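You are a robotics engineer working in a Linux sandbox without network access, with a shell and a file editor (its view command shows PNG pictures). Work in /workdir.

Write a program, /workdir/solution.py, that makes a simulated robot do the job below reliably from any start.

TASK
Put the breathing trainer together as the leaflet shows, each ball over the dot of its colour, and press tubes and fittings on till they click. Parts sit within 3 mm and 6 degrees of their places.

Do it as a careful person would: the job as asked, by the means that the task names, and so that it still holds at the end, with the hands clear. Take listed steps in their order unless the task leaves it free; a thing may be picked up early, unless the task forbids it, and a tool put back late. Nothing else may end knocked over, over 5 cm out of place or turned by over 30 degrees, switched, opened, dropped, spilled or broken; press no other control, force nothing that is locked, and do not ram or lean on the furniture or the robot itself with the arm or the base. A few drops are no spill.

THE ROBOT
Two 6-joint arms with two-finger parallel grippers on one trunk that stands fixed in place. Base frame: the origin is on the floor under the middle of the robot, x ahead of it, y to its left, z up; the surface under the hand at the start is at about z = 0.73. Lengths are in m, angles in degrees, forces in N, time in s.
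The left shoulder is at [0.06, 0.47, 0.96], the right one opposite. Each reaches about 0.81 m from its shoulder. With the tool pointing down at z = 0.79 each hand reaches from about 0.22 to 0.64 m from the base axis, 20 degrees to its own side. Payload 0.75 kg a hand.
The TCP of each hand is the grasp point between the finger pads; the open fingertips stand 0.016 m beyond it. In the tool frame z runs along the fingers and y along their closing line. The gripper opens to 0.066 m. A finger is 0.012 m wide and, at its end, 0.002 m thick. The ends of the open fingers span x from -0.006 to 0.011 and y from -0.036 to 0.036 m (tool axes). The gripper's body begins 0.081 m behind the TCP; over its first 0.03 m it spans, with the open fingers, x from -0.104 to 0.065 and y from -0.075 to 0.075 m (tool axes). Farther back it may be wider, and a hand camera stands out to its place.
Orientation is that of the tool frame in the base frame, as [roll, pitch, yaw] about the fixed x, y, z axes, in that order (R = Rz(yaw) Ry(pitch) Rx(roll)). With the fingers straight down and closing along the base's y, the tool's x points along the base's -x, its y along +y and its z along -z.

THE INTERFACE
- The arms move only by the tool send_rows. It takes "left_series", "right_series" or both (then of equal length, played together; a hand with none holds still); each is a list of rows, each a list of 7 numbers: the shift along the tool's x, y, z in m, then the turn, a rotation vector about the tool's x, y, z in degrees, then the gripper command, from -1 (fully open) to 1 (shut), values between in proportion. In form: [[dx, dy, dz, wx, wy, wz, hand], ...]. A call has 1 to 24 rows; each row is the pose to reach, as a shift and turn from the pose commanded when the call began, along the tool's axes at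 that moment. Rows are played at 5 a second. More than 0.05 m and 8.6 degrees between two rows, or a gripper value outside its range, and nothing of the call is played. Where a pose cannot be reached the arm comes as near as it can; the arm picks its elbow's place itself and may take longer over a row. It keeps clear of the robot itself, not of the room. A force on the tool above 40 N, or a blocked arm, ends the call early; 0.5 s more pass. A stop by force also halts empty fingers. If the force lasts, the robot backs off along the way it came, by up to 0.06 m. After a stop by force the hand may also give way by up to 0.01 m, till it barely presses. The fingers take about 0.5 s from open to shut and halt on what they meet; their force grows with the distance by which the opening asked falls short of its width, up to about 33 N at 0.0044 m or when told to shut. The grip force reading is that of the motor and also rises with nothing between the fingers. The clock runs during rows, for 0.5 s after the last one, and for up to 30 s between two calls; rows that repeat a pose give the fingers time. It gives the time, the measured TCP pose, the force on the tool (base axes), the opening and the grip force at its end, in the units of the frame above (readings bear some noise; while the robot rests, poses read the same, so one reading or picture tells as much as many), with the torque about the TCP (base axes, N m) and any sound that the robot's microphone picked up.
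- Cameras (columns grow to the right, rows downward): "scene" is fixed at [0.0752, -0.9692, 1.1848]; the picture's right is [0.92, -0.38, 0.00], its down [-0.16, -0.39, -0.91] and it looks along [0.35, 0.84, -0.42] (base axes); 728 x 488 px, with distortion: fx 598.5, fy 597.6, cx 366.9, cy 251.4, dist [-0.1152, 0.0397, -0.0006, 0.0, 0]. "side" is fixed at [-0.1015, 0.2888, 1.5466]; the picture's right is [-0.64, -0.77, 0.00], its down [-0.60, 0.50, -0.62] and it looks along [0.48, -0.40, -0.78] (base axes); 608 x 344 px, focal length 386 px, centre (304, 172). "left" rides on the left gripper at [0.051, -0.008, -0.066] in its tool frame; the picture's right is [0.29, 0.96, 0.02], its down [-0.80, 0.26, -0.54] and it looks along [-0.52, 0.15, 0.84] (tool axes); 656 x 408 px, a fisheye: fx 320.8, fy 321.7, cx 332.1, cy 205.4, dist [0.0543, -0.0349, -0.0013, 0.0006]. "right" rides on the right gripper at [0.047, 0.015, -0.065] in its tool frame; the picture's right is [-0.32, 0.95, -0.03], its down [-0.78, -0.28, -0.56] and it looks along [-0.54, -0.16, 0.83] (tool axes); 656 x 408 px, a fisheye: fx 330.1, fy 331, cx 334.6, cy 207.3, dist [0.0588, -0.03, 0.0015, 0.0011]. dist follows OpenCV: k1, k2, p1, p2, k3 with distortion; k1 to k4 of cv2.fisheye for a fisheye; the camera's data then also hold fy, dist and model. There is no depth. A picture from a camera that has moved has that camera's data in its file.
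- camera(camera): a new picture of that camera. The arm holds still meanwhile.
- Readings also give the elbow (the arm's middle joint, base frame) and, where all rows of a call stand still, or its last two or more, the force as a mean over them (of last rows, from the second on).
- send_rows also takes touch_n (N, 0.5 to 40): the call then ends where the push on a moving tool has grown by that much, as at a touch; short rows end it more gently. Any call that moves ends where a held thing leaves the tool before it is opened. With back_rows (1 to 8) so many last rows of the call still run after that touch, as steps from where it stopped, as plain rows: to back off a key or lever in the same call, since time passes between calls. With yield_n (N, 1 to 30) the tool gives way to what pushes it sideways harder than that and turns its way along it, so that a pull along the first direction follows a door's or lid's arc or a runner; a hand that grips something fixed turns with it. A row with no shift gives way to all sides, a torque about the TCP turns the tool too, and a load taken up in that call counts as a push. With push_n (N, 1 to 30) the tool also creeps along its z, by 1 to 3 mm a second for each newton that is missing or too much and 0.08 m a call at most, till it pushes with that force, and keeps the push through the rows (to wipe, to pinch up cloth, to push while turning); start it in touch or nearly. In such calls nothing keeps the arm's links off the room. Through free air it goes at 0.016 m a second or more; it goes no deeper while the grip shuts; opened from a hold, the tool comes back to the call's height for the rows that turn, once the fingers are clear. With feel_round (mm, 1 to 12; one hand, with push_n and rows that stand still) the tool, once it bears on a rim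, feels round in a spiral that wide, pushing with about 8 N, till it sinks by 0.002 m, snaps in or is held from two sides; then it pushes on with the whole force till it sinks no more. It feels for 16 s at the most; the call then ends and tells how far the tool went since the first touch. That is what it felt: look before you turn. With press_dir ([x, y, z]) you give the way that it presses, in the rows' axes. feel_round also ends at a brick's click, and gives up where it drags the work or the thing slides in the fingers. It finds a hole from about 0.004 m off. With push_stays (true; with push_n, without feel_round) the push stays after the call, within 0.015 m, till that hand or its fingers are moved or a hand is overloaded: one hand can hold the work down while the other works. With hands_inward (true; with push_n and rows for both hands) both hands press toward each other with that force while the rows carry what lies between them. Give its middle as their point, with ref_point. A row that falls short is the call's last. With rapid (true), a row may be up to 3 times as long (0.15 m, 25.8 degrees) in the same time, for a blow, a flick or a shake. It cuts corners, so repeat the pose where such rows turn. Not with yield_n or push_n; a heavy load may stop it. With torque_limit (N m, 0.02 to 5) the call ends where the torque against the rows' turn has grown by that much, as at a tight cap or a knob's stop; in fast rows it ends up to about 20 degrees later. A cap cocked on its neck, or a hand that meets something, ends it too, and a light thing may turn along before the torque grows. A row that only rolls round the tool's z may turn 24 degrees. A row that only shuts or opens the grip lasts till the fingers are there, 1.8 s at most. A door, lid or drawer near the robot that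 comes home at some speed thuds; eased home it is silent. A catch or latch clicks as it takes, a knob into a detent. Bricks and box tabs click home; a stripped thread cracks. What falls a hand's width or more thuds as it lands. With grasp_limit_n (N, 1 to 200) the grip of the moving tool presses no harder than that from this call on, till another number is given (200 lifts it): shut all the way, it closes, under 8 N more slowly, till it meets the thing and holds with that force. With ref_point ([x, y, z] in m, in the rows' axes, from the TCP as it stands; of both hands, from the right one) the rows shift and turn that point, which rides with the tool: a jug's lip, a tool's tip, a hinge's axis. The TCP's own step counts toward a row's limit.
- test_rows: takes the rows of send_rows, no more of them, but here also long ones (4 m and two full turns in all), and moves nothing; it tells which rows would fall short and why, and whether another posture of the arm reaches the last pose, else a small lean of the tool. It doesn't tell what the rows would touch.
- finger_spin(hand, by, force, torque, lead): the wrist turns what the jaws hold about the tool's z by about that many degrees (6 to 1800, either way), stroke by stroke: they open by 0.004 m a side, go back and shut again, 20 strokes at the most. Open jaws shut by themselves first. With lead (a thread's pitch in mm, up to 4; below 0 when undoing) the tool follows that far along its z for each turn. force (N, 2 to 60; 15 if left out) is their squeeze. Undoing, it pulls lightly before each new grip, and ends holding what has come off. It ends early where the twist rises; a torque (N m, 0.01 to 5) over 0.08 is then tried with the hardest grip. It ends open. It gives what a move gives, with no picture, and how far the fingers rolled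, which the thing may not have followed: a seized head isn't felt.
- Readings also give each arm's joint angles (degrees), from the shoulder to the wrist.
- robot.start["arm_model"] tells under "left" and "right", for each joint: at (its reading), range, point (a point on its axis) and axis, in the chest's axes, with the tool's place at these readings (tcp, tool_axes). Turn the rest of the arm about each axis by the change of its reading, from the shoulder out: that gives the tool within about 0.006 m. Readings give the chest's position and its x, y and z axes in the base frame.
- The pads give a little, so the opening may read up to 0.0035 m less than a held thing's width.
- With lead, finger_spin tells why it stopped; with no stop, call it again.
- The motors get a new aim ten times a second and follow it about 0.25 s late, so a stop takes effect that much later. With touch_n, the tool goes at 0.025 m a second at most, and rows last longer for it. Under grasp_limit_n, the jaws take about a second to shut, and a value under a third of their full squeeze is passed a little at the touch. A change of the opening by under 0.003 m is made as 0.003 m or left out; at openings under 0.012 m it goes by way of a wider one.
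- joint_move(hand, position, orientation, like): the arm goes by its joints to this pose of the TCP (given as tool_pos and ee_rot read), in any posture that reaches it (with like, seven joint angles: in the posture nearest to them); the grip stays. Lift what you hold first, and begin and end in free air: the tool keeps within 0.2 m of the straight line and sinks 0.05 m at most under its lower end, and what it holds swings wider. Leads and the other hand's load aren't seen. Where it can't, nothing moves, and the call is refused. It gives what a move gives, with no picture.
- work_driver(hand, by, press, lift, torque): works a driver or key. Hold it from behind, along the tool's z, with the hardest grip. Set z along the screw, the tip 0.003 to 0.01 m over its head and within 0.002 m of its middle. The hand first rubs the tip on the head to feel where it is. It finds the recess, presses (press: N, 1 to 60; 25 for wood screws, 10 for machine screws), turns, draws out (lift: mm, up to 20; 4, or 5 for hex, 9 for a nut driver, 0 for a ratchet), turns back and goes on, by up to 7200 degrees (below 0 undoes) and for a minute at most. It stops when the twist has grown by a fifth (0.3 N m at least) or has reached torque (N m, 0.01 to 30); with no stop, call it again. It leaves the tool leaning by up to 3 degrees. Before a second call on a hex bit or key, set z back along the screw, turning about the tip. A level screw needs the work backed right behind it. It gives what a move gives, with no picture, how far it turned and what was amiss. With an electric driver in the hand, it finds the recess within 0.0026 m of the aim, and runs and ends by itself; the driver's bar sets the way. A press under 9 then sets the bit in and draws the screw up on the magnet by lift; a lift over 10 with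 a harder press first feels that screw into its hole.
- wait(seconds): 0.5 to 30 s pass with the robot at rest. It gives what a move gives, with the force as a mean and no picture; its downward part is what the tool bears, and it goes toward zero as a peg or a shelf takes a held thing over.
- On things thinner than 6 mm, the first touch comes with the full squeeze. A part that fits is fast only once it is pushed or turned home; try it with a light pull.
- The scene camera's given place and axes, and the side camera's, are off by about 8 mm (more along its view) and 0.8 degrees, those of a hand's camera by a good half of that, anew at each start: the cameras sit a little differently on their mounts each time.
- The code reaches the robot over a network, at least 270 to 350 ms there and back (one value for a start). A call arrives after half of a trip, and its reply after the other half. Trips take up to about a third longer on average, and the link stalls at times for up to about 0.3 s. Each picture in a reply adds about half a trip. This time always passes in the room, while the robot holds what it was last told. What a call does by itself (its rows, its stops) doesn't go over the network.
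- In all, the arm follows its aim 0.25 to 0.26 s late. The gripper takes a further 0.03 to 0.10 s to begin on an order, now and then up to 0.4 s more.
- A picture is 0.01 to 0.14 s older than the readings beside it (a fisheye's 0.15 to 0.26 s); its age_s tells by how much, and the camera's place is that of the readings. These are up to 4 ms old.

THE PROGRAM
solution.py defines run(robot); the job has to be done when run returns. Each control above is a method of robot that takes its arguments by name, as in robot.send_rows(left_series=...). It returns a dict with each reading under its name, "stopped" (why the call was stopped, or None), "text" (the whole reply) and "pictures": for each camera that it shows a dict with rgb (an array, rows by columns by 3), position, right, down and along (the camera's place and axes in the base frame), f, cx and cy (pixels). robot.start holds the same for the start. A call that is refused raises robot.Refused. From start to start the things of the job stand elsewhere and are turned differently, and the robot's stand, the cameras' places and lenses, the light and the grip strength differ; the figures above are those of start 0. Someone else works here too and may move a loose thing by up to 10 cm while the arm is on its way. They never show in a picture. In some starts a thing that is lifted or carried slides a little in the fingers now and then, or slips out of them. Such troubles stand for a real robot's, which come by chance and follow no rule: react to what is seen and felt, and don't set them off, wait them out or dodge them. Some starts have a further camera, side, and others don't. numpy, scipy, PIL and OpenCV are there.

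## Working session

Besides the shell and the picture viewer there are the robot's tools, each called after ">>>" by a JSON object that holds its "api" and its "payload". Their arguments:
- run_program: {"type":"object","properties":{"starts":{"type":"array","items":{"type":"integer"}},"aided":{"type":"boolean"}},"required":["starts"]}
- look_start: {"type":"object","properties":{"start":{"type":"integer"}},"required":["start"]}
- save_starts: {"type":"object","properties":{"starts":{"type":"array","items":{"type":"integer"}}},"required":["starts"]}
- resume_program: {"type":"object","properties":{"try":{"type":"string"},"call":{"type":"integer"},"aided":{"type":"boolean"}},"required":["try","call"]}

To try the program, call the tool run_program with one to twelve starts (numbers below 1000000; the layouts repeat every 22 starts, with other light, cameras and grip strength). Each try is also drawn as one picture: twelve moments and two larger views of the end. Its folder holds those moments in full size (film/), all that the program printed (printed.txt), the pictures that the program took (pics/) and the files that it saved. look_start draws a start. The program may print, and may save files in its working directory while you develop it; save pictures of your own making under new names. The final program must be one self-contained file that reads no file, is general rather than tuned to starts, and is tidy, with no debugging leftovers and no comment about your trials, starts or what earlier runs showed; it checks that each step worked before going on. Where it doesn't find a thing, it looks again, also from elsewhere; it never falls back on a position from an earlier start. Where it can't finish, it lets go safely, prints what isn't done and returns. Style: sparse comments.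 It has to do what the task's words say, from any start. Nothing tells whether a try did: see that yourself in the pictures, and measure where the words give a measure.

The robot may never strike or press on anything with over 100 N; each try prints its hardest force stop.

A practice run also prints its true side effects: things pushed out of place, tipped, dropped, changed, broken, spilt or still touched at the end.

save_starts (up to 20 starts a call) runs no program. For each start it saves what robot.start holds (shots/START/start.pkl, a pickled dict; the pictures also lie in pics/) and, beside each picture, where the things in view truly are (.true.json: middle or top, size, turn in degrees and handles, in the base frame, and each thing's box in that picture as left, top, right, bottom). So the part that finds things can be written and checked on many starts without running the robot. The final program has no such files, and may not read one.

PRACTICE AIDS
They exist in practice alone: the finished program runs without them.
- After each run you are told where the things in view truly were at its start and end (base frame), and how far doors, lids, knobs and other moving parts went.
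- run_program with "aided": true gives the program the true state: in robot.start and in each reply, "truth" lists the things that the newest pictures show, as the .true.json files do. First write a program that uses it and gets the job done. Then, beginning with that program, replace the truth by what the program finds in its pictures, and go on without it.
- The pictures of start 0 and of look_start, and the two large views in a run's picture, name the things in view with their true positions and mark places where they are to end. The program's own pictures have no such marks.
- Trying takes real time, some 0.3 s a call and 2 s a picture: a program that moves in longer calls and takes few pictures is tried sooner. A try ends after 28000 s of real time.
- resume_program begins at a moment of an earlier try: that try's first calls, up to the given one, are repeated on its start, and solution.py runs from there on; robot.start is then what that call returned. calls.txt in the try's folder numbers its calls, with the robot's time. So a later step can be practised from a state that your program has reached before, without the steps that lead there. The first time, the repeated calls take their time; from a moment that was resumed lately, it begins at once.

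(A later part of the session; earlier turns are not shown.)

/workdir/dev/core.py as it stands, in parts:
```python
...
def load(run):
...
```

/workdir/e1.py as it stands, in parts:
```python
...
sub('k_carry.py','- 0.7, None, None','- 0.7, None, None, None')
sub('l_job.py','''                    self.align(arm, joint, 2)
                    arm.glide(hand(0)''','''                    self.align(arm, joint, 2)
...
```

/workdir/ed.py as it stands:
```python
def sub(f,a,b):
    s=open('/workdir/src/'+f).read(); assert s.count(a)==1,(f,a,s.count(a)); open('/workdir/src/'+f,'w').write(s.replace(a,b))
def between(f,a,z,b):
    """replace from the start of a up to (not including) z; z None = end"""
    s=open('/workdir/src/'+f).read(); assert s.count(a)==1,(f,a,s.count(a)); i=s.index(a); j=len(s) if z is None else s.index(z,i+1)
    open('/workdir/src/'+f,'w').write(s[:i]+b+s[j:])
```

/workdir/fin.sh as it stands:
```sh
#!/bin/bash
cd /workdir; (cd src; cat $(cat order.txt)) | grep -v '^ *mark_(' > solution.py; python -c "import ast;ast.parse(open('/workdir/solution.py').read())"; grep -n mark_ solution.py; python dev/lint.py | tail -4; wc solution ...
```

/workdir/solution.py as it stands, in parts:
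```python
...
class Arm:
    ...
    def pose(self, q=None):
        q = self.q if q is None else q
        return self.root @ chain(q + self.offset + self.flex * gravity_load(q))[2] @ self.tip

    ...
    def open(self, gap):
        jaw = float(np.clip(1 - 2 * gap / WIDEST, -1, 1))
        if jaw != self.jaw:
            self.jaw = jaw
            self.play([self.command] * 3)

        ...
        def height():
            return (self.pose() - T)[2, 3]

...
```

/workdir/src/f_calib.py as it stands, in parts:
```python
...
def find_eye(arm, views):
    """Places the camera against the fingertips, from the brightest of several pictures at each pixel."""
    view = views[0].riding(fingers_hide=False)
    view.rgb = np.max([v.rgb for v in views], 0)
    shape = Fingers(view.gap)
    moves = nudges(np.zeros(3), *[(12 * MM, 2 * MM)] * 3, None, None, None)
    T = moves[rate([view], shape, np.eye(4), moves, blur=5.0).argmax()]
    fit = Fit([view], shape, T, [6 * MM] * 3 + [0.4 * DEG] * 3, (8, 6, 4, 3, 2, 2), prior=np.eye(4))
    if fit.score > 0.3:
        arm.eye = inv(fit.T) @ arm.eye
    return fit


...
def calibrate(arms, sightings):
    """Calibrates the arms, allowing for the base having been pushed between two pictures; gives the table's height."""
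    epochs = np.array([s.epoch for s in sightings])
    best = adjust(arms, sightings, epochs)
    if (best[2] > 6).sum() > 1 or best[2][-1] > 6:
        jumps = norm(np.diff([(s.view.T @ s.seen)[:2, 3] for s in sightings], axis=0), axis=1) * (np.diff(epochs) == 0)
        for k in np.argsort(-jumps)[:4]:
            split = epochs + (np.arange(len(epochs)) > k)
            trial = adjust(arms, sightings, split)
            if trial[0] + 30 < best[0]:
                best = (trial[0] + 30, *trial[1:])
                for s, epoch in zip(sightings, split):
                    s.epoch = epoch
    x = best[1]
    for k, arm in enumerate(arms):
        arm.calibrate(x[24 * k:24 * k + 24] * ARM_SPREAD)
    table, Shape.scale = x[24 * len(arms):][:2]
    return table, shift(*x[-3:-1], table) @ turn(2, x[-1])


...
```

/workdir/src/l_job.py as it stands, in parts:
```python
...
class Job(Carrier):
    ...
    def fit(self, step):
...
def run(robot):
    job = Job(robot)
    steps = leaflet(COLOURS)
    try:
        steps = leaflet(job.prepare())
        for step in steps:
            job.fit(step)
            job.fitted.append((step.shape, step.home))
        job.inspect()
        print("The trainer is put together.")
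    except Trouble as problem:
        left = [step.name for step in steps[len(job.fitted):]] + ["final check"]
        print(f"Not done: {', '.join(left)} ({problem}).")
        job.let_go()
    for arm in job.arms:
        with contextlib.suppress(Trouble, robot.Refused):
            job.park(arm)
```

```bash
cd /workdir && cat > e_.py <<'E'
from ed import *
sub('f_calib.py','''        arm.eye = inv(fit.T) @ arm.eye
    return fit
''','''        arm.eye = inv(fit.T) @ arm.eye
''')
sub('l_job.py','''    except Trouble as problem:
        left =''','''    except (Trouble, robot.Refused) as problem:
        left =''')
sub('f_calib.py','''allowing for the base having been pushed between two pictures; gives the table's height."""''','''allowing for the base having been pushed meanwhile; gives the table's height and the base's pose."""''')
E
python e_.py; ./fin.sh; awk 'length>132 {print FILENAME": "FNR": "length}' solution.py; rm -rf src_old12; cp -r src src_old12; cp solution.py tmp/final_033.py; python -c "import ast;ast.parse(open('solution.py').read())"
```

```text
unused local fetch shape
unused globals {'LABEL', 'run', '_', 'DOT'}
unused attrs set()
unknown attrs {'thing', 'shape', 'home', 'name', 'entry', 'cost', '_replace', 'grip', 'STEPS', 'CORNERS', 'snug'}
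  2126  13983 107354 solution.py
13
solution.py: 1585: 135
solution.py: 1853: 141
```

>>> {"api": "run_program", "payload": {"starts": [330,331,332,333,334,335,336,337,338,339]}}

```text
start 330: the program ran to its end; ended at 1062 s after 620 calls; force stops 0; side effects: none; picture: runs/033_start330/film.png
truly, at the start (base frame, m): breathing trainer base middle [0.386, -0.19, 0.785], turned -176.0 degrees; ball seat middle [0.427, 0.028, 0.745], turned 6.0 degrees; red ball middle [0.373, 0.015, 0.746], turned -85.0 degrees; ball seat middle [0.275, 0.154, 0.74], turned -77.0 degrees; yellow ball middle [0.261, -0.069, 0.741], turned 150.0 degrees; ball seat middle [0.362, -0.075, 0.74], turned -167.0 degrees; green ball middle [0.499, 0.118, 0.746], turned 168.0 degrees; clear tube middle [0.45, 0.146, 0.748], turned -24.0 degrees; clear tube middle [0.384, 0.095, 0.751], turned -126.0 degrees; clear tube middle [0.586, 0.101, 0.745], turned -60.0 degrees; trainer head middle [0.424, -0.453, 0.746], turned 118.0 degrees; round filter middle [0.294, -0.449, 0.753], turned 65.0 degrees; ribbed neck middle [0.243, -0.498, 0.745], turned -163.0 degrees; flat mouthpiece middle [0.369, -0.499, 0.744], turned -28.0 degrees; white tube board middle [0.414, 0.038, 0.736], turned -94.0 degrees; breathing trainer leaflet middle [0.691, -0.216, 0.862], turned -87.0 degrees
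truly, at the end (base frame, m): breathing trainer base middle [0.329, -0.167, 0.785], turned 18.0 degrees; ball seat middle [0.342, -0.144, 0.757], turned 159.0 degrees; red ball middle [0.301, -0.157, 0.776], turned 119.0 degrees; ball seat middle [0.382, -0.131, 0.757], turned 53.0 degrees; yellow ball middle [0.342, -0.144, 0.776], turned -103.0 degrees; ball seat middle [0.301, -0.157, 0.757], turned 10.0 degrees; green ball middle [0.382, -0.131, 0.776], turned 152.0 degrees; clear tube middle [0.3, -0.157, 0.793], turned 71.0 degrees; clear tube middle [0.382, -0.13, 0.793], turned 67.0 degrees; clear tube middle [0.341, -0.144, 0.793], turned 72.0 degrees; trainer head middle [0.324, -0.149, 0.844], turned 18.0 degrees; round filter middle [0.284, -0.209, 0.772], turned 51.0 degrees; ribbed neck middle [0.284, -0.209, 0.811], turned -40.0 degrees; flat mouthpiece middle [0.285, -0.209, 0.856], turned -161.0 degrees; grey fittings board middle [0.371, -0.443, 0.736], turned -88.0 degrees; felt filter middle [0.433, -0.673, 0.746], turned -84.0 degrees
The trainer is put together.

start 331: the program ran to its end; ended at 869 s after 550 calls; force stops 0; side effects: none; picture: runs/033_start331/film.png
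truly, at the start (base frame, m): breathing trainer base middle [0.418, -0.034, 0.785], turned 19.0 degrees; ball seat middle [0.368, 0.228, 0.745], turned 24.0 degrees; red ball middle [0.304, 0.143, 0.746], turned 155.0 degrees; ball seat middle [0.415, 0.148, 0.745], turned 105.0 degrees; yellow ball middle [0.352, 0.18, 0.746], turned -33.0 degrees; ball seat middle [0.428, 0.109, 0.745], turned 69.0 degrees; green ball middle [0.256, 0.253, 0.74], turned 84.0 degrees; clear tube middle [0.51, 0.19, 0.75], turned -99.0 degrees; clear tube middle [0.413, 0.349, 0.745], turned -98.0 degrees; clear tube middle [0.565, 0.12, 0.745], turned 26.0 degrees; trainer head middle [0.47, -0.262, 0.746], turned 3.0 degrees; round filter middle [0.353, -0.242, 0.752], turned 145.0 degrees; ribbed neck middle [0.463, -0.42, 0.742], turned -12.0 degrees; flat mouthpiece middle [0.331, -0.358, 0.743], turned -43.0 degrees; white tube board middle [0.403, 0.162, 0.735], turned -86.0 degrees; grey fittings board middle [0.456, -0.3, 0.735], turned -97.0 degrees
truly, at the end (base frame, m): breathing trainer base middle [0.418, -0.034, 0.785], turned 19.0 degrees; ball seat middle [0.429, -0.01, 0.756], turned 33.0 degrees; red ball middle [0.388, -0.024, 0.776], turned -166.0 degrees; ball seat middle [0.47, 0.004, 0.756], turned 64.0 degrees; yellow ball middle [0.429, -0.01, 0.776], turned -123.0 degrees; ball seat middle [0.388, -0.024, 0.756], turned -106.0 degrees; green ball middle [0.47, 0.004, 0.776], turned -143.0 degrees; clear tube middle [0.471, 0.005, 0.794], turned 68.0 degrees; clear tube middle [0.429, -0.01, 0.794], turned -4.0 degrees; clear tube middle [0.388, -0.024, 0.794], turned -169.0 degrees; trainer head middle [0.411, -0.016, 0.845], turned 20.0 degrees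; round filter middle [0.373, -0.078, 0.772], turned -104.0 degrees; ribbed neck middle [0.373, -0.078, 0.812], turned -67.0 degrees; flat mouthpiece middle [0.373, -0.078, 0.856], turned -160.0 degrees; muslin cloth middle [0.52, 0.403, 0.75], its own corners [[0.541, 0.412, 0.729], [0.512, 0.291, 0.729], [0.592, 0.355, 0.729], [0.514, 0.528, 0.729]], 25% lying open; filter cap middle [0.605, -0.562, 0.748], turned -100.0 degrees
The trainer is put together.

start 332: the program ran to its end; ended at 964 s after 594 calls; force stops 0; side effects: none; picture: runs/033_start332/film.png
truly, at the start (base frame, m): breathing trainer base middle [0.463, -0.065, 0.791], turned 14.0 degrees; ball seat middle [0.305, 0.293, 0.748], turned -139.0 degrees; red ball middle [0.465, 0.187, 0.751], turned 176.0 degrees; ball seat middle [0.376, 0.194, 0.75], turned 168.0 degrees; yellow ball middle [0.271, 0.11, 0.746], turned 69.0 degrees; ball seat middle [0.378, 0.034, 0.745], turned -44.0 degrees; green ball middle [0.381, 0.296, 0.746], turned -55.0 degrees; clear tube middle [0.536, 0.252, 0.756], turned -155.0 degrees; clear tube middle [0.544, 0.174, 0.756], turned 126.0 degrees; clear tube middle [0.541, 0.015, 0.75], turned 89.0 degrees; trainer head middle [0.481, -0.345, 0.751], turned 53.0 degrees; round filter middle [0.262, -0.316, 0.752], turned 135.0 degrees; ribbed neck middle [0.397, -0.251, 0.751], turned 144.0 degrees; flat mouthpiece middle [0.293, -0.243, 0.749], turned -156.0 degrees; grey fittings board middle [0.407, -0.282, 0.74], turned -81.0 degrees; white tube board middle [0.422, 0.182, 0.741], turned -91.0 degrees
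truly, at the end (base frame, m): breathing trainer base middle [0.347, -0.077, 0.791], turned 29.0 degrees; ball seat middle [0.316, -0.072, 0.762], turned 27.0 degrees; red ball middle [0.316, -0.072, 0.782], turned -56.0 degrees; ball seat middle [0.393, -0.029, 0.762], turned -104.0 degrees; yellow ball middle [0.354, -0.051, 0.782], turned -86.0 degrees; ball seat middle [0.354, -0.051, 0.762], turned 161.0 degrees; green ball middle [0.393, -0.029, 0.783], turned 63.0 degrees; clear tube middle [0.315, -0.073, 0.8], turned 48.0 degrees; clear tube middle [0.393, -0.03, 0.8], turned 86.0 degrees; clear tube middle [0.354, -0.051, 0.8], turned -177.0 degrees; trainer head middle [0.337, -0.061, 0.852], turned 29.0 degrees; round filter middle [0.309, -0.129, 0.778], turned 118.0 degrees; ribbed neck middle [0.309, -0.129, 0.819], turned -142.0 degrees; flat mouthpiece middle [0.309, -0.129, 0.864], turned -150.0 degrees; felt filter middle [0.475, -0.61, 0.75], turned -72.0 degrees; jet cone middle [0.532, -0.592, 0.758], turned -72.0 degrees
The trainer is put together.

start 333: the program ran to its end; ended at 1021 s after 608 calls; force stops 0; side effects: none; picture: runs/033_start333/film.png
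truly, at the start (base frame, m): breathing trainer base middle [0.418, -0.069, 0.785], turned 171.0 degrees; ball seat middle [0.42, 0.168, 0.746], turned -87.0 degrees; red ball middle [0.409, 0.236, 0.741], turned -117.0 degrees; ball seat middle [0.484, 0.188, 0.746], turned -76.0 degrees; yellow ball middle [0.36, 0.063, 0.747], turned 55.0 degrees; ball seat middle [0.463, 0.023, 0.74], turned -38.0 degrees; green ball middle [0.33, 0.136, 0.741], turned -149.0 degrees; clear tube middle [0.449, 0.132, 0.751], turned 24.0 degrees; clear tube middle [0.553, 0.138, 0.782], turned -30.0 degrees; clear tube middle [0.644, 0.211, 0.746], turned -19.0 degrees; trainer head middle [0.531, -0.302, 0.747], turned 106.0 degrees; round filter middle [0.392, -0.38, 0.753], turned 166.0 degrees; ribbed neck middle [0.432, -0.462, 0.743], turned -161.0 degrees; flat mouthpiece middle [0.375, -0.247, 0.738], turned 113.0 degrees; grey fittings board middle [0.501, -0.358, 0.736], turned -96.0 degrees; white tube board middle [0.469, 0.132, 0.736], turned -86.0 degrees
truly, at the end (base frame, m): breathing trainer base middle [0.408, -0.083, 0.785], turned 59.0 degrees; ball seat middle [0.423, -0.021, 0.757], turned -44.0 degrees; red ball middle [0.38, -0.094, 0.776], turned 105.0 degrees; ball seat middle [0.402, -0.057, 0.757], turned -122.0 degrees; yellow ball middle [0.402, -0.057, 0.776], turned -144.0 degrees; ball seat middle [0.38, -0.094, 0.757], turned -144.0 degrees; green ball middle [0.423, -0.021, 0.776], turned -27.0 degrees; clear tube middle [0.38, -0.094, 0.793], turned 145.0 degrees; clear tube middle [0.402, -0.057, 0.793], turned -45.0 degrees; clear tube middle [0.424, -0.02, 0.793], turned 119.0 degrees; trainer head middle [0.392, -0.074, 0.844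], turned 59.0 degrees; round filter middle [0.402, -0.145, 0.772], turned -134.0 degrees; ribbed neck middle [0.402, -0.145, 0.812], turned -51.0 degrees; flat mouthpiece middle [0.402, -0.145, 0.855], turned 59.0 degrees; felt filter middle [0.583, -0.582, 0.746], turned -73.0 degrees; grey fittings board middle [0.501, -0.358, 0.736], turned -96.0 degrees
The trainer is put together.

start 334: the program ran to its end; ended at 1508 s after 869 calls; force stops 0; side effects: bt tube2 on the floor; picture: runs/033_start334/film.png
truly, at the start (base frame, m): breathing trainer base middle [0.431, -0.066, 0.793], turned 54.0 degrees; ball seat middle [0.483, 0.19, 0.752], turned -20.0 degrees; red ball middle [0.337, 0.112, 0.753], turned -126.0 degrees; ball seat middle [0.373, 0.309, 0.746], turned -69.0 degrees; yellow ball middle [0.411, 0.236, 0.753], turned 169.0 degrees; ball seat middle [0.432, 0.107, 0.752], turned -37.0 degrees; green ball middle [0.344, 0.202, 0.753], turned -4.0 degrees; clear tube middle [0.557, 0.279, 0.758], turned 172.0 degrees; clear tube middle [0.599, 0.185, 0.755], turned -40.0 degrees; clear tube middle [0.62, 0.109, 0.752], turned 12.0 degrees; trainer head middle [0.454, -0.412, 0.752], turned 28.0 degrees; round filter middle [0.446, -0.243, 0.76], turned -7.0 degrees; ribbed neck middle [0.356, -0.275, 0.752], turned 56.0 degrees; flat mouthpiece middle [0.312, -0.312, 0.748], turned -120.0 degrees; grey fittings board middle [0.467, -0.305, 0.742], turned -107.0 degrees; white tube board middle [0.438, 0.189, 0.742], turned -85.0 degrees
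truly, at the end (base frame, m): breathing trainer base middle [0.389, -0.017, 0.793], turned 31.0 degrees; ball seat middle [0.357, -0.014, 0.764], turned -95.0 degrees; red ball middle [0.337, 0.112, 0.753], turned -126.0 degrees; ball seat middle [0.396, 0.01, 0.764], turned -45.0 degrees; yellow ball middle [0.374, 0.256, 0.753], turned -43.0 degrees; ball seat middle [0.435, 0.032, 0.764], turned 98.0 degrees; green ball middle [0.344, 0.202, 0.753], turned -4.0 degrees; clear tube middle [0.357, -0.013, 0.802], turned 51.0 degrees; clear tube middle [0.212, 0.572, 0.022], turned -53.0 degrees; clear tube middle [0.396, 0.01, 0.802], turned 160.0 degrees; trainer head middle [0.454, -0.412, 0.752], turned 28.0 degrees; round filter middle [0.446, -0.243, 0.76], turned -7.0 degrees; ribbed neck middle [0.356, -0.275, 0.752], turned 56.0 degrees; flat mouthpiece middle [0.312, -0.312, 0.748], turned -120.0 degrees; felt filter middle [0.591, -0.539, 0.752], turned -62.0 degrees; muslin cloth middle [0.574, 0.428, 0.758], its own corners [[0.595, 0.436, 0.736], [0.561, 0.317, 0.736], [0.645, 0.378, 0.736], [0.574, 0.553, 0.736]], 25% lying open
Not done: tube for the green ball, red ball, yellow ball, green ball, head, filter, neck, mouthpiece, final check (the part is not in sight).

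start 335: the program ran to its end; ended at 981 s after 594 calls; force stops 0; side effects: none; picture: runs/033_start335/film.png
truly, at the start (base frame, m): breathing trainer base middle [0.422, -0.078, 0.796], turned 24.0 degrees; ball seat middle [0.387, 0.256, 0.753], turned -143.0 degrees; red ball middle [0.364, 0.112, 0.756], turned -117.0 degrees; ball seat middle [0.439, 0.191, 0.755], turned 29.0 degrees; yellow ball middle [0.356, 0.15, 0.758], turned 156.0 degrees; ball seat middle [0.401, 0.034, 0.752], turned 71.0 degrees; green ball middle [0.3, 0.255, 0.75], turned -61.0 degrees; clear tube middle [0.549, 0.287, 0.756], turned -120.0 degrees; clear tube middle [0.436, 0.13, 0.761], turned 63.0 degrees; clear tube middle [0.603, 0.14, 0.759], turned -69.0 degrees; trainer head middle [0.278, -0.35, 0.756], turned 94.0 degrees; round filter middle [0.37, -0.384, 0.763], turned -44.0 degrees; ribbed neck middle [0.405, -0.324, 0.756], turned -16.0 degrees; flat mouthpiece middle [0.439, -0.331, 0.753], turned -12.0 degrees; white tube board middle [0.443, 0.14, 0.746], turned -97.0 degrees; muslin cloth middle [0.588, 0.362, 0.761], its own corners [[0.61, 0.368, 0.739], [0.562, 0.253, 0.74], [0.653, 0.304, 0.739], [0.603, 0.486, 0.739]], 25% lying open
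truly, at the end (base frame, m): breathing trainer base middle [0.323, -0.071, 0.796], turned 59.0 degrees; ball seat middle [0.317, -0.044, 0.767], turned 68.0 degrees; red ball middle [0.294, -0.082, 0.787], turned 88.0 degrees; ball seat middle [0.34, -0.006, 0.767], turned 87.0 degrees; yellow ball middle [0.317, -0.044, 0.787], turned 76.0 degrees; ball seat middle [0.294, -0.082, 0.767], turned 87.0 degrees; green ball middle [0.34, -0.006, 0.787], turned 16.0 degrees; clear tube middle [0.34, -0.006, 0.805], turned -88.0 degrees; clear tube middle [0.317, -0.044, 0.805], turned 106.0 degrees; clear tube middle [0.294, -0.082, 0.805], turned 47.0 degrees; trainer head middle [0.307, -0.06, 0.858], turned 58.0 degrees; round filter middle [0.316, -0.135, 0.783], turned 179.0 degrees; ribbed neck middle [0.316, -0.135, 0.824], turned -49.0 degrees; flat mouthpiece middle [0.316, -0.134, 0.87], turned -120.0 degrees; filter cap middle [0.496, -0.605, 0.758], turned -105.0 degrees; felt filter middle [0.513, -0.543, 0.755], turned -105.0 degrees
The trainer is put together.

start 336: the program ran to its end; ended at 1052 s after 645 calls; force stops 0; side effects: none; picture: runs/033_start336/film.png
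truly, at the start (base frame, m): breathing trainer base middle [0.484, -0.077, 0.777], turned -51.0 degrees; ball seat middle [0.385, 0.223, 0.738], turned 129.0 degrees; red ball middle [0.444, 0.138, 0.739], turned -78.0 degrees; ball seat middle [0.326, 0.249, 0.732], turned 78.0 degrees; yellow ball middle [0.351, 0.104, 0.739], turned 16.0 degrees; ball seat middle [0.458, 0.071, 0.738], turned 132.0 degrees; green ball middle [0.336, 0.174, 0.739], turned -107.0 degrees; clear tube middle [0.473, 0.265, 0.738], turned 93.0 degrees; clear tube middle [0.502, 0.162, 0.743], turned -147.0 degrees; clear tube middle [0.645, 0.197, 0.738], turned -164.0 degrees; trainer head middle [0.355, -0.4, 0.738], turned 82.0 degrees; round filter middle [0.28, -0.282, 0.745], turned -141.0 degrees; ribbed neck middle [0.463, -0.247, 0.738], turned -114.0 degrees; flat mouthpiece middle [0.303, -0.379, 0.736], turned 154.0 degrees; grey fittings board middle [0.389, -0.312, 0.728], turned -110.0 degrees; white tube board middle [0.458, 0.137, 0.728], turned -93.0 degrees
truly, at the end (base frame, m): breathing trainer base middle [0.375, -0.052, 0.777], turned 32.0 degrees; ball seat middle [0.345, -0.048, 0.749], turned 147.0 degrees; red ball middle [0.345, -0.048, 0.769], turned -154.0 degrees; ball seat middle [0.382, -0.025, 0.749], turned 135.0 degrees; yellow ball middle [0.382, -0.025, 0.769], turned 34.0 degrees; ball seat middle [0.418, -0.003, 0.749], turned -168.0 degrees; green ball middle [0.418, -0.003, 0.769], turned -102.0 degrees; clear tube middle [0.418, -0.003, 0.786], turned 106.0 degrees; clear tube middle [0.345, -0.048, 0.786], turned 54.0 degrees; clear tube middle [0.382, -0.026, 0.786], turned 61.0 degrees; trainer head middle [0.366, -0.036, 0.837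], turned 32.0 degrees; round filter middle [0.341, -0.103, 0.764], turned 40.0 degrees; ribbed neck middle [0.341, -0.103, 0.804], turned -66.0 degrees; flat mouthpiece middle [0.341, -0.103, 0.848], turned -149.0 degrees; filter cap middle [0.477, -0.585, 0.741], turned -99.0 degrees; felt filter middle [0.488, -0.52, 0.737], turned -99.0 degrees
The trainer is put together.

start 337: the program ran to its end; ended at 1084 s after 663 calls; force stops 0; side effects: none; picture: runs/033_start337/film.png
truly, at the start (base frame, m): breathing trainer base middle [0.384, -0.198, 0.79], turned 115.0 degrees; ball seat middle [0.474, 0.108, 0.748], turned -124.0 degrees; red ball middle [0.307, 0.152, 0.749], turned -163.0 degrees; ball seat middle [0.543, 0.074, 0.748], turned -174.0 degrees; yellow ball middle [0.437, -0.004, 0.749], turned 124.0 degrees; ball seat middle [0.402, -0.044, 0.748], turned -48.0 degrees; green ball middle [0.304, 0.081, 0.749], turned 85.0 degrees; clear tube middle [0.589, -0.023, 0.748], turned 131.0 degrees; clear tube middle [0.451, 0.046, 0.754], turned -73.0 degrees; clear tube middle [0.489, -0.046, 0.787], turned -123.0 degrees; trainer head middle [0.41, -0.511, 0.749], turned -151.0 degrees; round filter middle [0.256, -0.4, 0.756], turned 138.0 degrees; ribbed neck middle [0.239, -0.327, 0.748], turned 0.0 degrees; flat mouthpiece middle [0.276, -0.344, 0.746], turned -34.0 degrees; white tube board middle [0.415, 0.038, 0.738], turned -102.0 degrees; grey fittings board middle [0.365, -0.418, 0.737], turned -90.0 degrees
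truly, at the end (base frame, m): breathing trainer base middle [0.342, -0.152, 0.79], turned 20.0 degrees; ball seat middle [0.355, -0.126, 0.76], turned -76.0 degrees; red ball middle [0.311, -0.142, 0.781], turned -6.0 degrees; ball seat middle [0.399, -0.111, 0.76], turned 127.0 degrees; yellow ball middle [0.355, -0.126, 0.781], turned -38.0 degrees; ball seat middle [0.311, -0.142, 0.76], turned 152.0 degrees; green ball middle [0.399, -0.111, 0.781], turned 19.0 degrees; clear tube middle [0.398, -0.111, 0.799], turned 135.0 degrees; clear tube middle [0.355, -0.126, 0.799], turned -62.0 degrees; clear tube middle [0.311, -0.142, 0.799], turned -117.0 degrees; trainer head middle [0.336, -0.133, 0.854], turned 20.0 degrees; round filter middle [0.295, -0.199, 0.776], turned 113.0 degrees; ribbed neck middle [0.295, -0.199, 0.819], turned 1.0 degrees; flat mouthpiece middle [0.295, -0.199, 0.866], turned -158.0 degrees; grey fittings board middle [0.365, -0.418, 0.737], turned -90.0 degrees; felt filter middle [0.51, -0.706, 0.747], turned -70.0 degrees
The trainer is put together.

start 338: the program ran to its end; ended at 1086 s after 675 calls; force stops 0; side effects: none; picture: runs/033_start338/film.png
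truly, at the start (base frame, m): breathing trainer base middle [0.375, -0.128, 0.785], turned 131.0 degrees; ball seat middle [0.257, 0.166, 0.739], turned -123.0 degrees; red ball middle [0.423, 0.181, 0.746], turned 79.0 degrees; ball seat middle [0.351, 0.196, 0.745], turned -47.0 degrees; yellow ball middle [0.304, 0.007, 0.74], turned -149.0 degrees; ball seat middle [0.396, 0.037, 0.745], turned 88.0 degrees; green ball middle [0.407, 0.228, 0.74], turned 151.0 degrees; clear tube middle [0.521, 0.236, 0.746], turned 74.0 degrees; clear tube middle [0.431, 0.111, 0.751], turned 158.0 degrees; clear tube middle [0.476, 0.044, 0.782], turned 26.0 degrees; trainer head middle [0.406, -0.353, 0.746], turned 83.0 degrees; round filter middle [0.315, -0.268, 0.753], turned -124.0 degrees; ribbed neck middle [0.33, -0.355, 0.746], turned -111.0 degrees; flat mouthpiece middle [0.251, -0.404, 0.746], turned 84.0 degrees; white tube board middle [0.399, 0.117, 0.736], turned -97.0 degrees; grey fittings board middle [0.34, -0.35, 0.735], turned -97.0 degrees
truly, at the end (base frame, m): breathing trainer base middle [0.321, -0.082, 0.785], turned 29.0 degrees; ball seat middle [0.366, -0.035, 0.757], turned 26.0 degrees; red ball middle [0.29, -0.078, 0.776], turned -69.0 degrees; ball seat middle [0.327, -0.056, 0.757], turned 13.0 degrees; yellow ball middle [0.327, -0.056, 0.776], turned -84.0 degrees; ball seat middle [0.29, -0.078, 0.757], turned -92.0 degrees; green ball middle [0.366, -0.035, 0.776], turned -120.0 degrees; clear tube middle [0.366, -0.035, 0.794], turned -155.0 degrees; clear tube middle [0.328, -0.056, 0.794], turned 54.0 degrees; clear tube middle [0.29, -0.077, 0.794], turned -35.0 degrees; trainer head middle [0.311, -0.065, 0.845], turned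 29.0 degrees; round filter middle [0.284, -0.132, 0.772], turned -110.0 degrees; ribbed neck middle [0.284, -0.132, 0.812], turned -37.0 degrees; flat mouthpiece middle [0.284, -0.132, 0.856], turned -152.0 degrees; filter cap middle [0.482, -0.622, 0.748], turned -111.0 degrees; felt filter middle [0.504, -0.563, 0.745], turned -111.0 degrees
The trainer is put together.

start 339: the program ran to its end; ended at 1010 s after 630 calls; force stops 0; side effects: none; picture: runs/033_start339/film.png
truly, at the start (base frame, m): breathing trainer base middle [0.401, -0.032, 0.793], turned 35.0 degrees; ball seat middle [0.391, 0.252, 0.751], turned 44.0 degrees; red ball middle [0.303, 0.302, 0.746], turned -158.0 degrees; ball seat middle [0.361, 0.288, 0.749], turned -140.0 degrees; yellow ball middle [0.414, 0.181, 0.752], turned -113.0 degrees; ball seat middle [0.384, 0.151, 0.751], turned -117.0 degrees; green ball middle [0.432, 0.153, 0.752], turned -162.0 degrees; clear tube middle [0.472, 0.246, 0.757], turned -37.0 degrees; clear tube middle [0.553, 0.253, 0.757], turned -18.0 degrees; clear tube middle [0.536, 0.131, 0.757], turned 66.0 degrees; trainer head middle [0.409, -0.302, 0.752], turned 76.0 degrees; round filter middle [0.315, -0.182, 0.759], turned 68.0 degrees; ribbed neck middle [0.27, -0.302, 0.752], turned -12.0 degrees; flat mouthpiece middle [0.262, -0.225, 0.749], turned -163.0 degrees; grey fittings board middle [0.386, -0.273, 0.741], turned -98.0 degrees; white tube board middle [0.421, 0.176, 0.741], turned -93.0 degrees
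truly, at the end (base frame, m): breathing trainer base middle [0.402, -0.032, 0.793], turned 36.0 degrees; ball seat middle [0.442, 0.021, 0.763], turned 20.0 degrees; red ball middle [0.369, -0.031, 0.784], turned 91.0 degrees; ball seat middle [0.406, -0.005, 0.763], turned -58.0 degrees; yellow ball middle [0.406, -0.005, 0.784], turned -85.0 degrees; ball seat middle [0.369, -0.031, 0.763], turned -52.0 degrees; green ball middle [0.442, 0.021, 0.784], turned -7.0 degrees; clear tube middle [0.369, -0.032, 0.802], turned 56.0 degrees; clear tube middle [0.406, -0.005, 0.802], turned 77.0 degrees; clear tube middle [0.442, 0.022, 0.802], turned 100.0 degrees; trainer head middle [0.39, -0.017, 0.855], turned 37.0 degrees; round filter middle [0.37, -0.09, 0.779], turned 13.0 degrees; ribbed neck middle [0.37, -0.09, 0.821], turned 82.0 degrees; flat mouthpiece middle [0.37, -0.09, 0.867], turned -143.0 degrees; filter cap middle [0.473, -0.571, 0.753], turned -104.0 degrees; felt filter middle [0.488, -0.509, 0.751], turned -104.0 degrees
The trainer is put together.
```

```bash
cd /workdir; ls runs/033_start334/film; python - <<'E'
import json,glob,os
calls=[l.split() for l in open('/workdir/runs/033_start334/calls.txt')]
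for f in sorted(glob.glob('/workdir/runs/033_start334/pics/*.json')):
    n=int(os.path.basename(f)[:3])
    if 180<n<400:
        p=json.load(open(f)); print(os.path.basename(f)[:-5],calls[n-1][1],[round(a*1000) for a in p['position']],[round(a,1) for a in p['along']])
E
```

```text
00_0s.png
01_35s.png
02_82s.png
03_154s.png
04_216s.png
05_331s.png
06_464s.png
07_733s.png
08_884s.png
09_1052s.png
10_1298s.png
11_1508s.png
184_left 295.5 [353, 374, 866] [0.2, -0.7, -0.7]
191_left 306.2 [356, 57, 892] [0.4, -0.5, -0.8]
194_left 314.3 [354, 59, 862] [0.5, -0.5, -0.7]
206_left 331.3 [353, 56, 912] [0.5, -0.5, -0.7]
210_left 337.9 [492, 129, 901] [-0.7, -0.2, -0.7]
214_left 342.7 [496, 128, 866] [-0.7, -0.2, -0.7]
223_left 358.7 [493, 131, 869] [-0.7, -0.2, -0.7]
227_left 365.9 [386, 64, 895] [0.6, -0.4, -0.7]
231_left 374.2 [384, 66, 860] [0.6, -0.3, -0.7]
239_left 386.7 [382, 65, 910] [0.6, -0.3, -0.7]
244_left 395.7 [552, 385, 871] [0.1, -0.9, -0.4]
248_left 406.4 [551, 386, 832] [0.1, -0.9, -0.4]
256_left 416.5 [552, 388, 841] [0.1, -0.9, -0.4]
262_left 426.2 [401, 18, 971] [-0.4, -0.4, -0.8]
266_left 442.1 [401, 19, 944] [-0.4, -0.4, -0.9]
269_right 446.3 [329, -200, 867] [0.1, 1.0, -0.2]
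289_left 478.9 [601, 248, 894] [-0.0, -0.6, -0.8]
293_left 483.5 [618, 264, 858] [-0.0, -0.6, -0.8]
301_left 492.1 [614, 263, 865] [-0.0, -0.6, -0.8]
307_left 500.1 [428, 200, 878] [0.2, 0.3, -0.9]
315_left 525.8 [550, 311, 872] [-0.7, -0.6, -0.4]
319_left 531.0 [362, 44, 1078] [0.3, -0.0, -1.0]
322_left 535.1 [257, 306, 1071] [0.3, -0.1, -1.0]
325_left 539.3 [378, 327, 1071] [0.3, 0.1, -1.0]
328_left 542.5 [484, 335, 1064] [0.4, 0.0, -0.9]
331_left 546.0 [525, 178, 1064] [0.2, 0.2, -1.0]
334_left 549.2 [398, 160, 1073] [0.2, 0.1, -1.0]
337_left 552.5 [259, 147, 1073] [0.3, -0.0, -1.0]
341_left 557.6 [251, -10, 1072] [0.2, 0.2, -1.0]
344_left 561.1 [330, 17, 1063] [0.4, 0.1, -0.9]
347_left 564.2 [481, 31, 1064] [0.1, 0.1, -1.0]
350_left 567.7 [339, 255, 966] [0.7, -0.1, -0.7]
353_left 592.7 [542, 351, 992] [-0.2, -0.1, -1.0]
356_left 596.8 [542, 351, 992] [-0.2, -0.1, -1.0]
359_left 601.2 [347, 102, 968] [0.5, -0.5, -0.7]
362_left 605.2 [301, 46, 966] [0.6, -0.4, -0.7]
366_left 610.6 [423, 116, 969] [0.1, -0.5, -0.8]
370_right 620.4 [240, -446, 1081] [0.3, -0.1, -0.9]
373_right 624.6 [361, -464, 1081] [0.3, -0.1, -0.9]
376_right 629.8 [432, -434, 1074] [0.5, -0.1, -0.9]
380_right 634.7 [443, -297, 1073] [0.5, 0.1, -0.9]
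383_right 643.8 [369, -308, 1081] [0.3, -0.0, -0.9]
386_right 652.6 [226, -302, 1081] [0.3, 0.1, -0.9]
389_right 656.5 [245, -157, 1081] [0.3, 0.1, -0.9]
392_right 661.9 [311, -168, 1073] [0.5, 0.1, -0.9]
395_right 665.9 [436, -140, 1075] [0.4, -0.1, -0.9]
```

View /workdir/runs/033_start334/film.png

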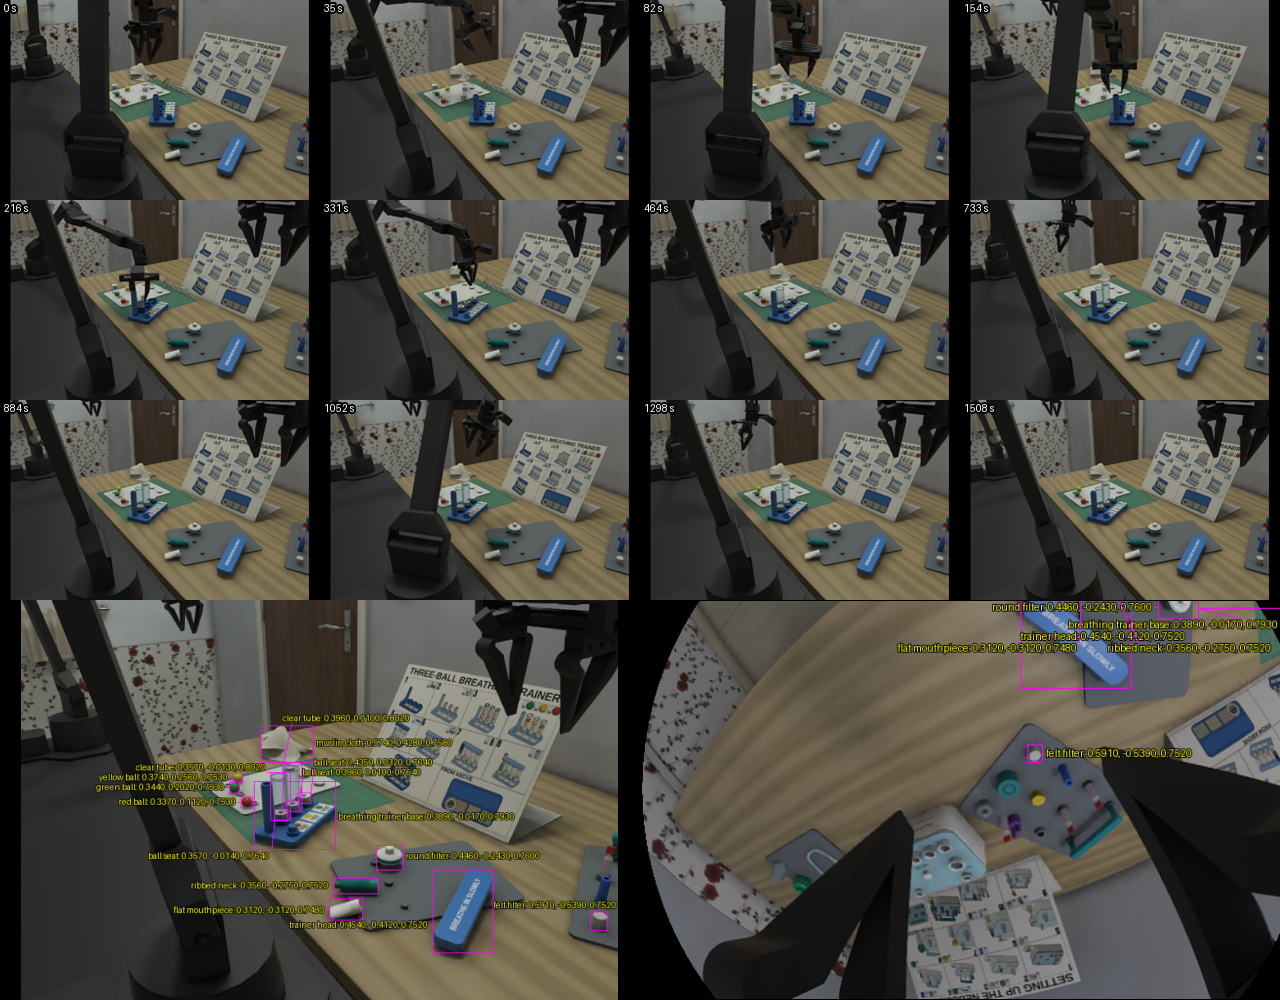

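```bash
cd /workdir && sed -n 284,320p runs/033_start334/calls.txt | tr '\n' ';'; python - <<'E'
import cv2,numpy as np
ims=[cv2.imread('/workdir/runs/033_start334/pics/%d_left.png'%n) for n in (289,293,301,307,315,325)]
ims=[np.clip(i*(230/np.percentile(i,98)),0,255).astype('u1') for i in ims]
cv2.imwrite('/workdir/tmp/a.png',np.vstack([np.hstack(ims[i:i+2]) for i in (0,2,4)]))
E
```

```text
284 472.9 s wait;285 473.3 s camera;286 475.1 s joint_move;287 476.4 s wait;288 476.8 s camera;289 478.9 s joint_move;290 480.2 s wait;291 480.5 s camera;292 482.2 s joint_move;293 483.5 s wait;294 483.8 s camera;295 485.4 s joint_move;296 486.8 s wait;297 487.1 s camera;298 489.0 s joint_move;299 490.4 s wait;300 490.7 s camera;301 492.1 s joint_move;302 493.5 s wait;303 493.8 s camera;304 495.6 s joint_move;305 497.0 s wait;306 497.3 s camera;307 500.1 s joint_move;308 501.4 s wait;309 501.8 s camera;310 504.3 s joint_move;311 505.6 s wait;312 506.0 s camera;313 523.2 s wait;314 523.5 s camera;315 525.8 s joint_move;316 527.1 s wait;317 527.5 s camera;318 529.7 s joint_move;319 531.0 s wait;320 531.4 s camera;
```

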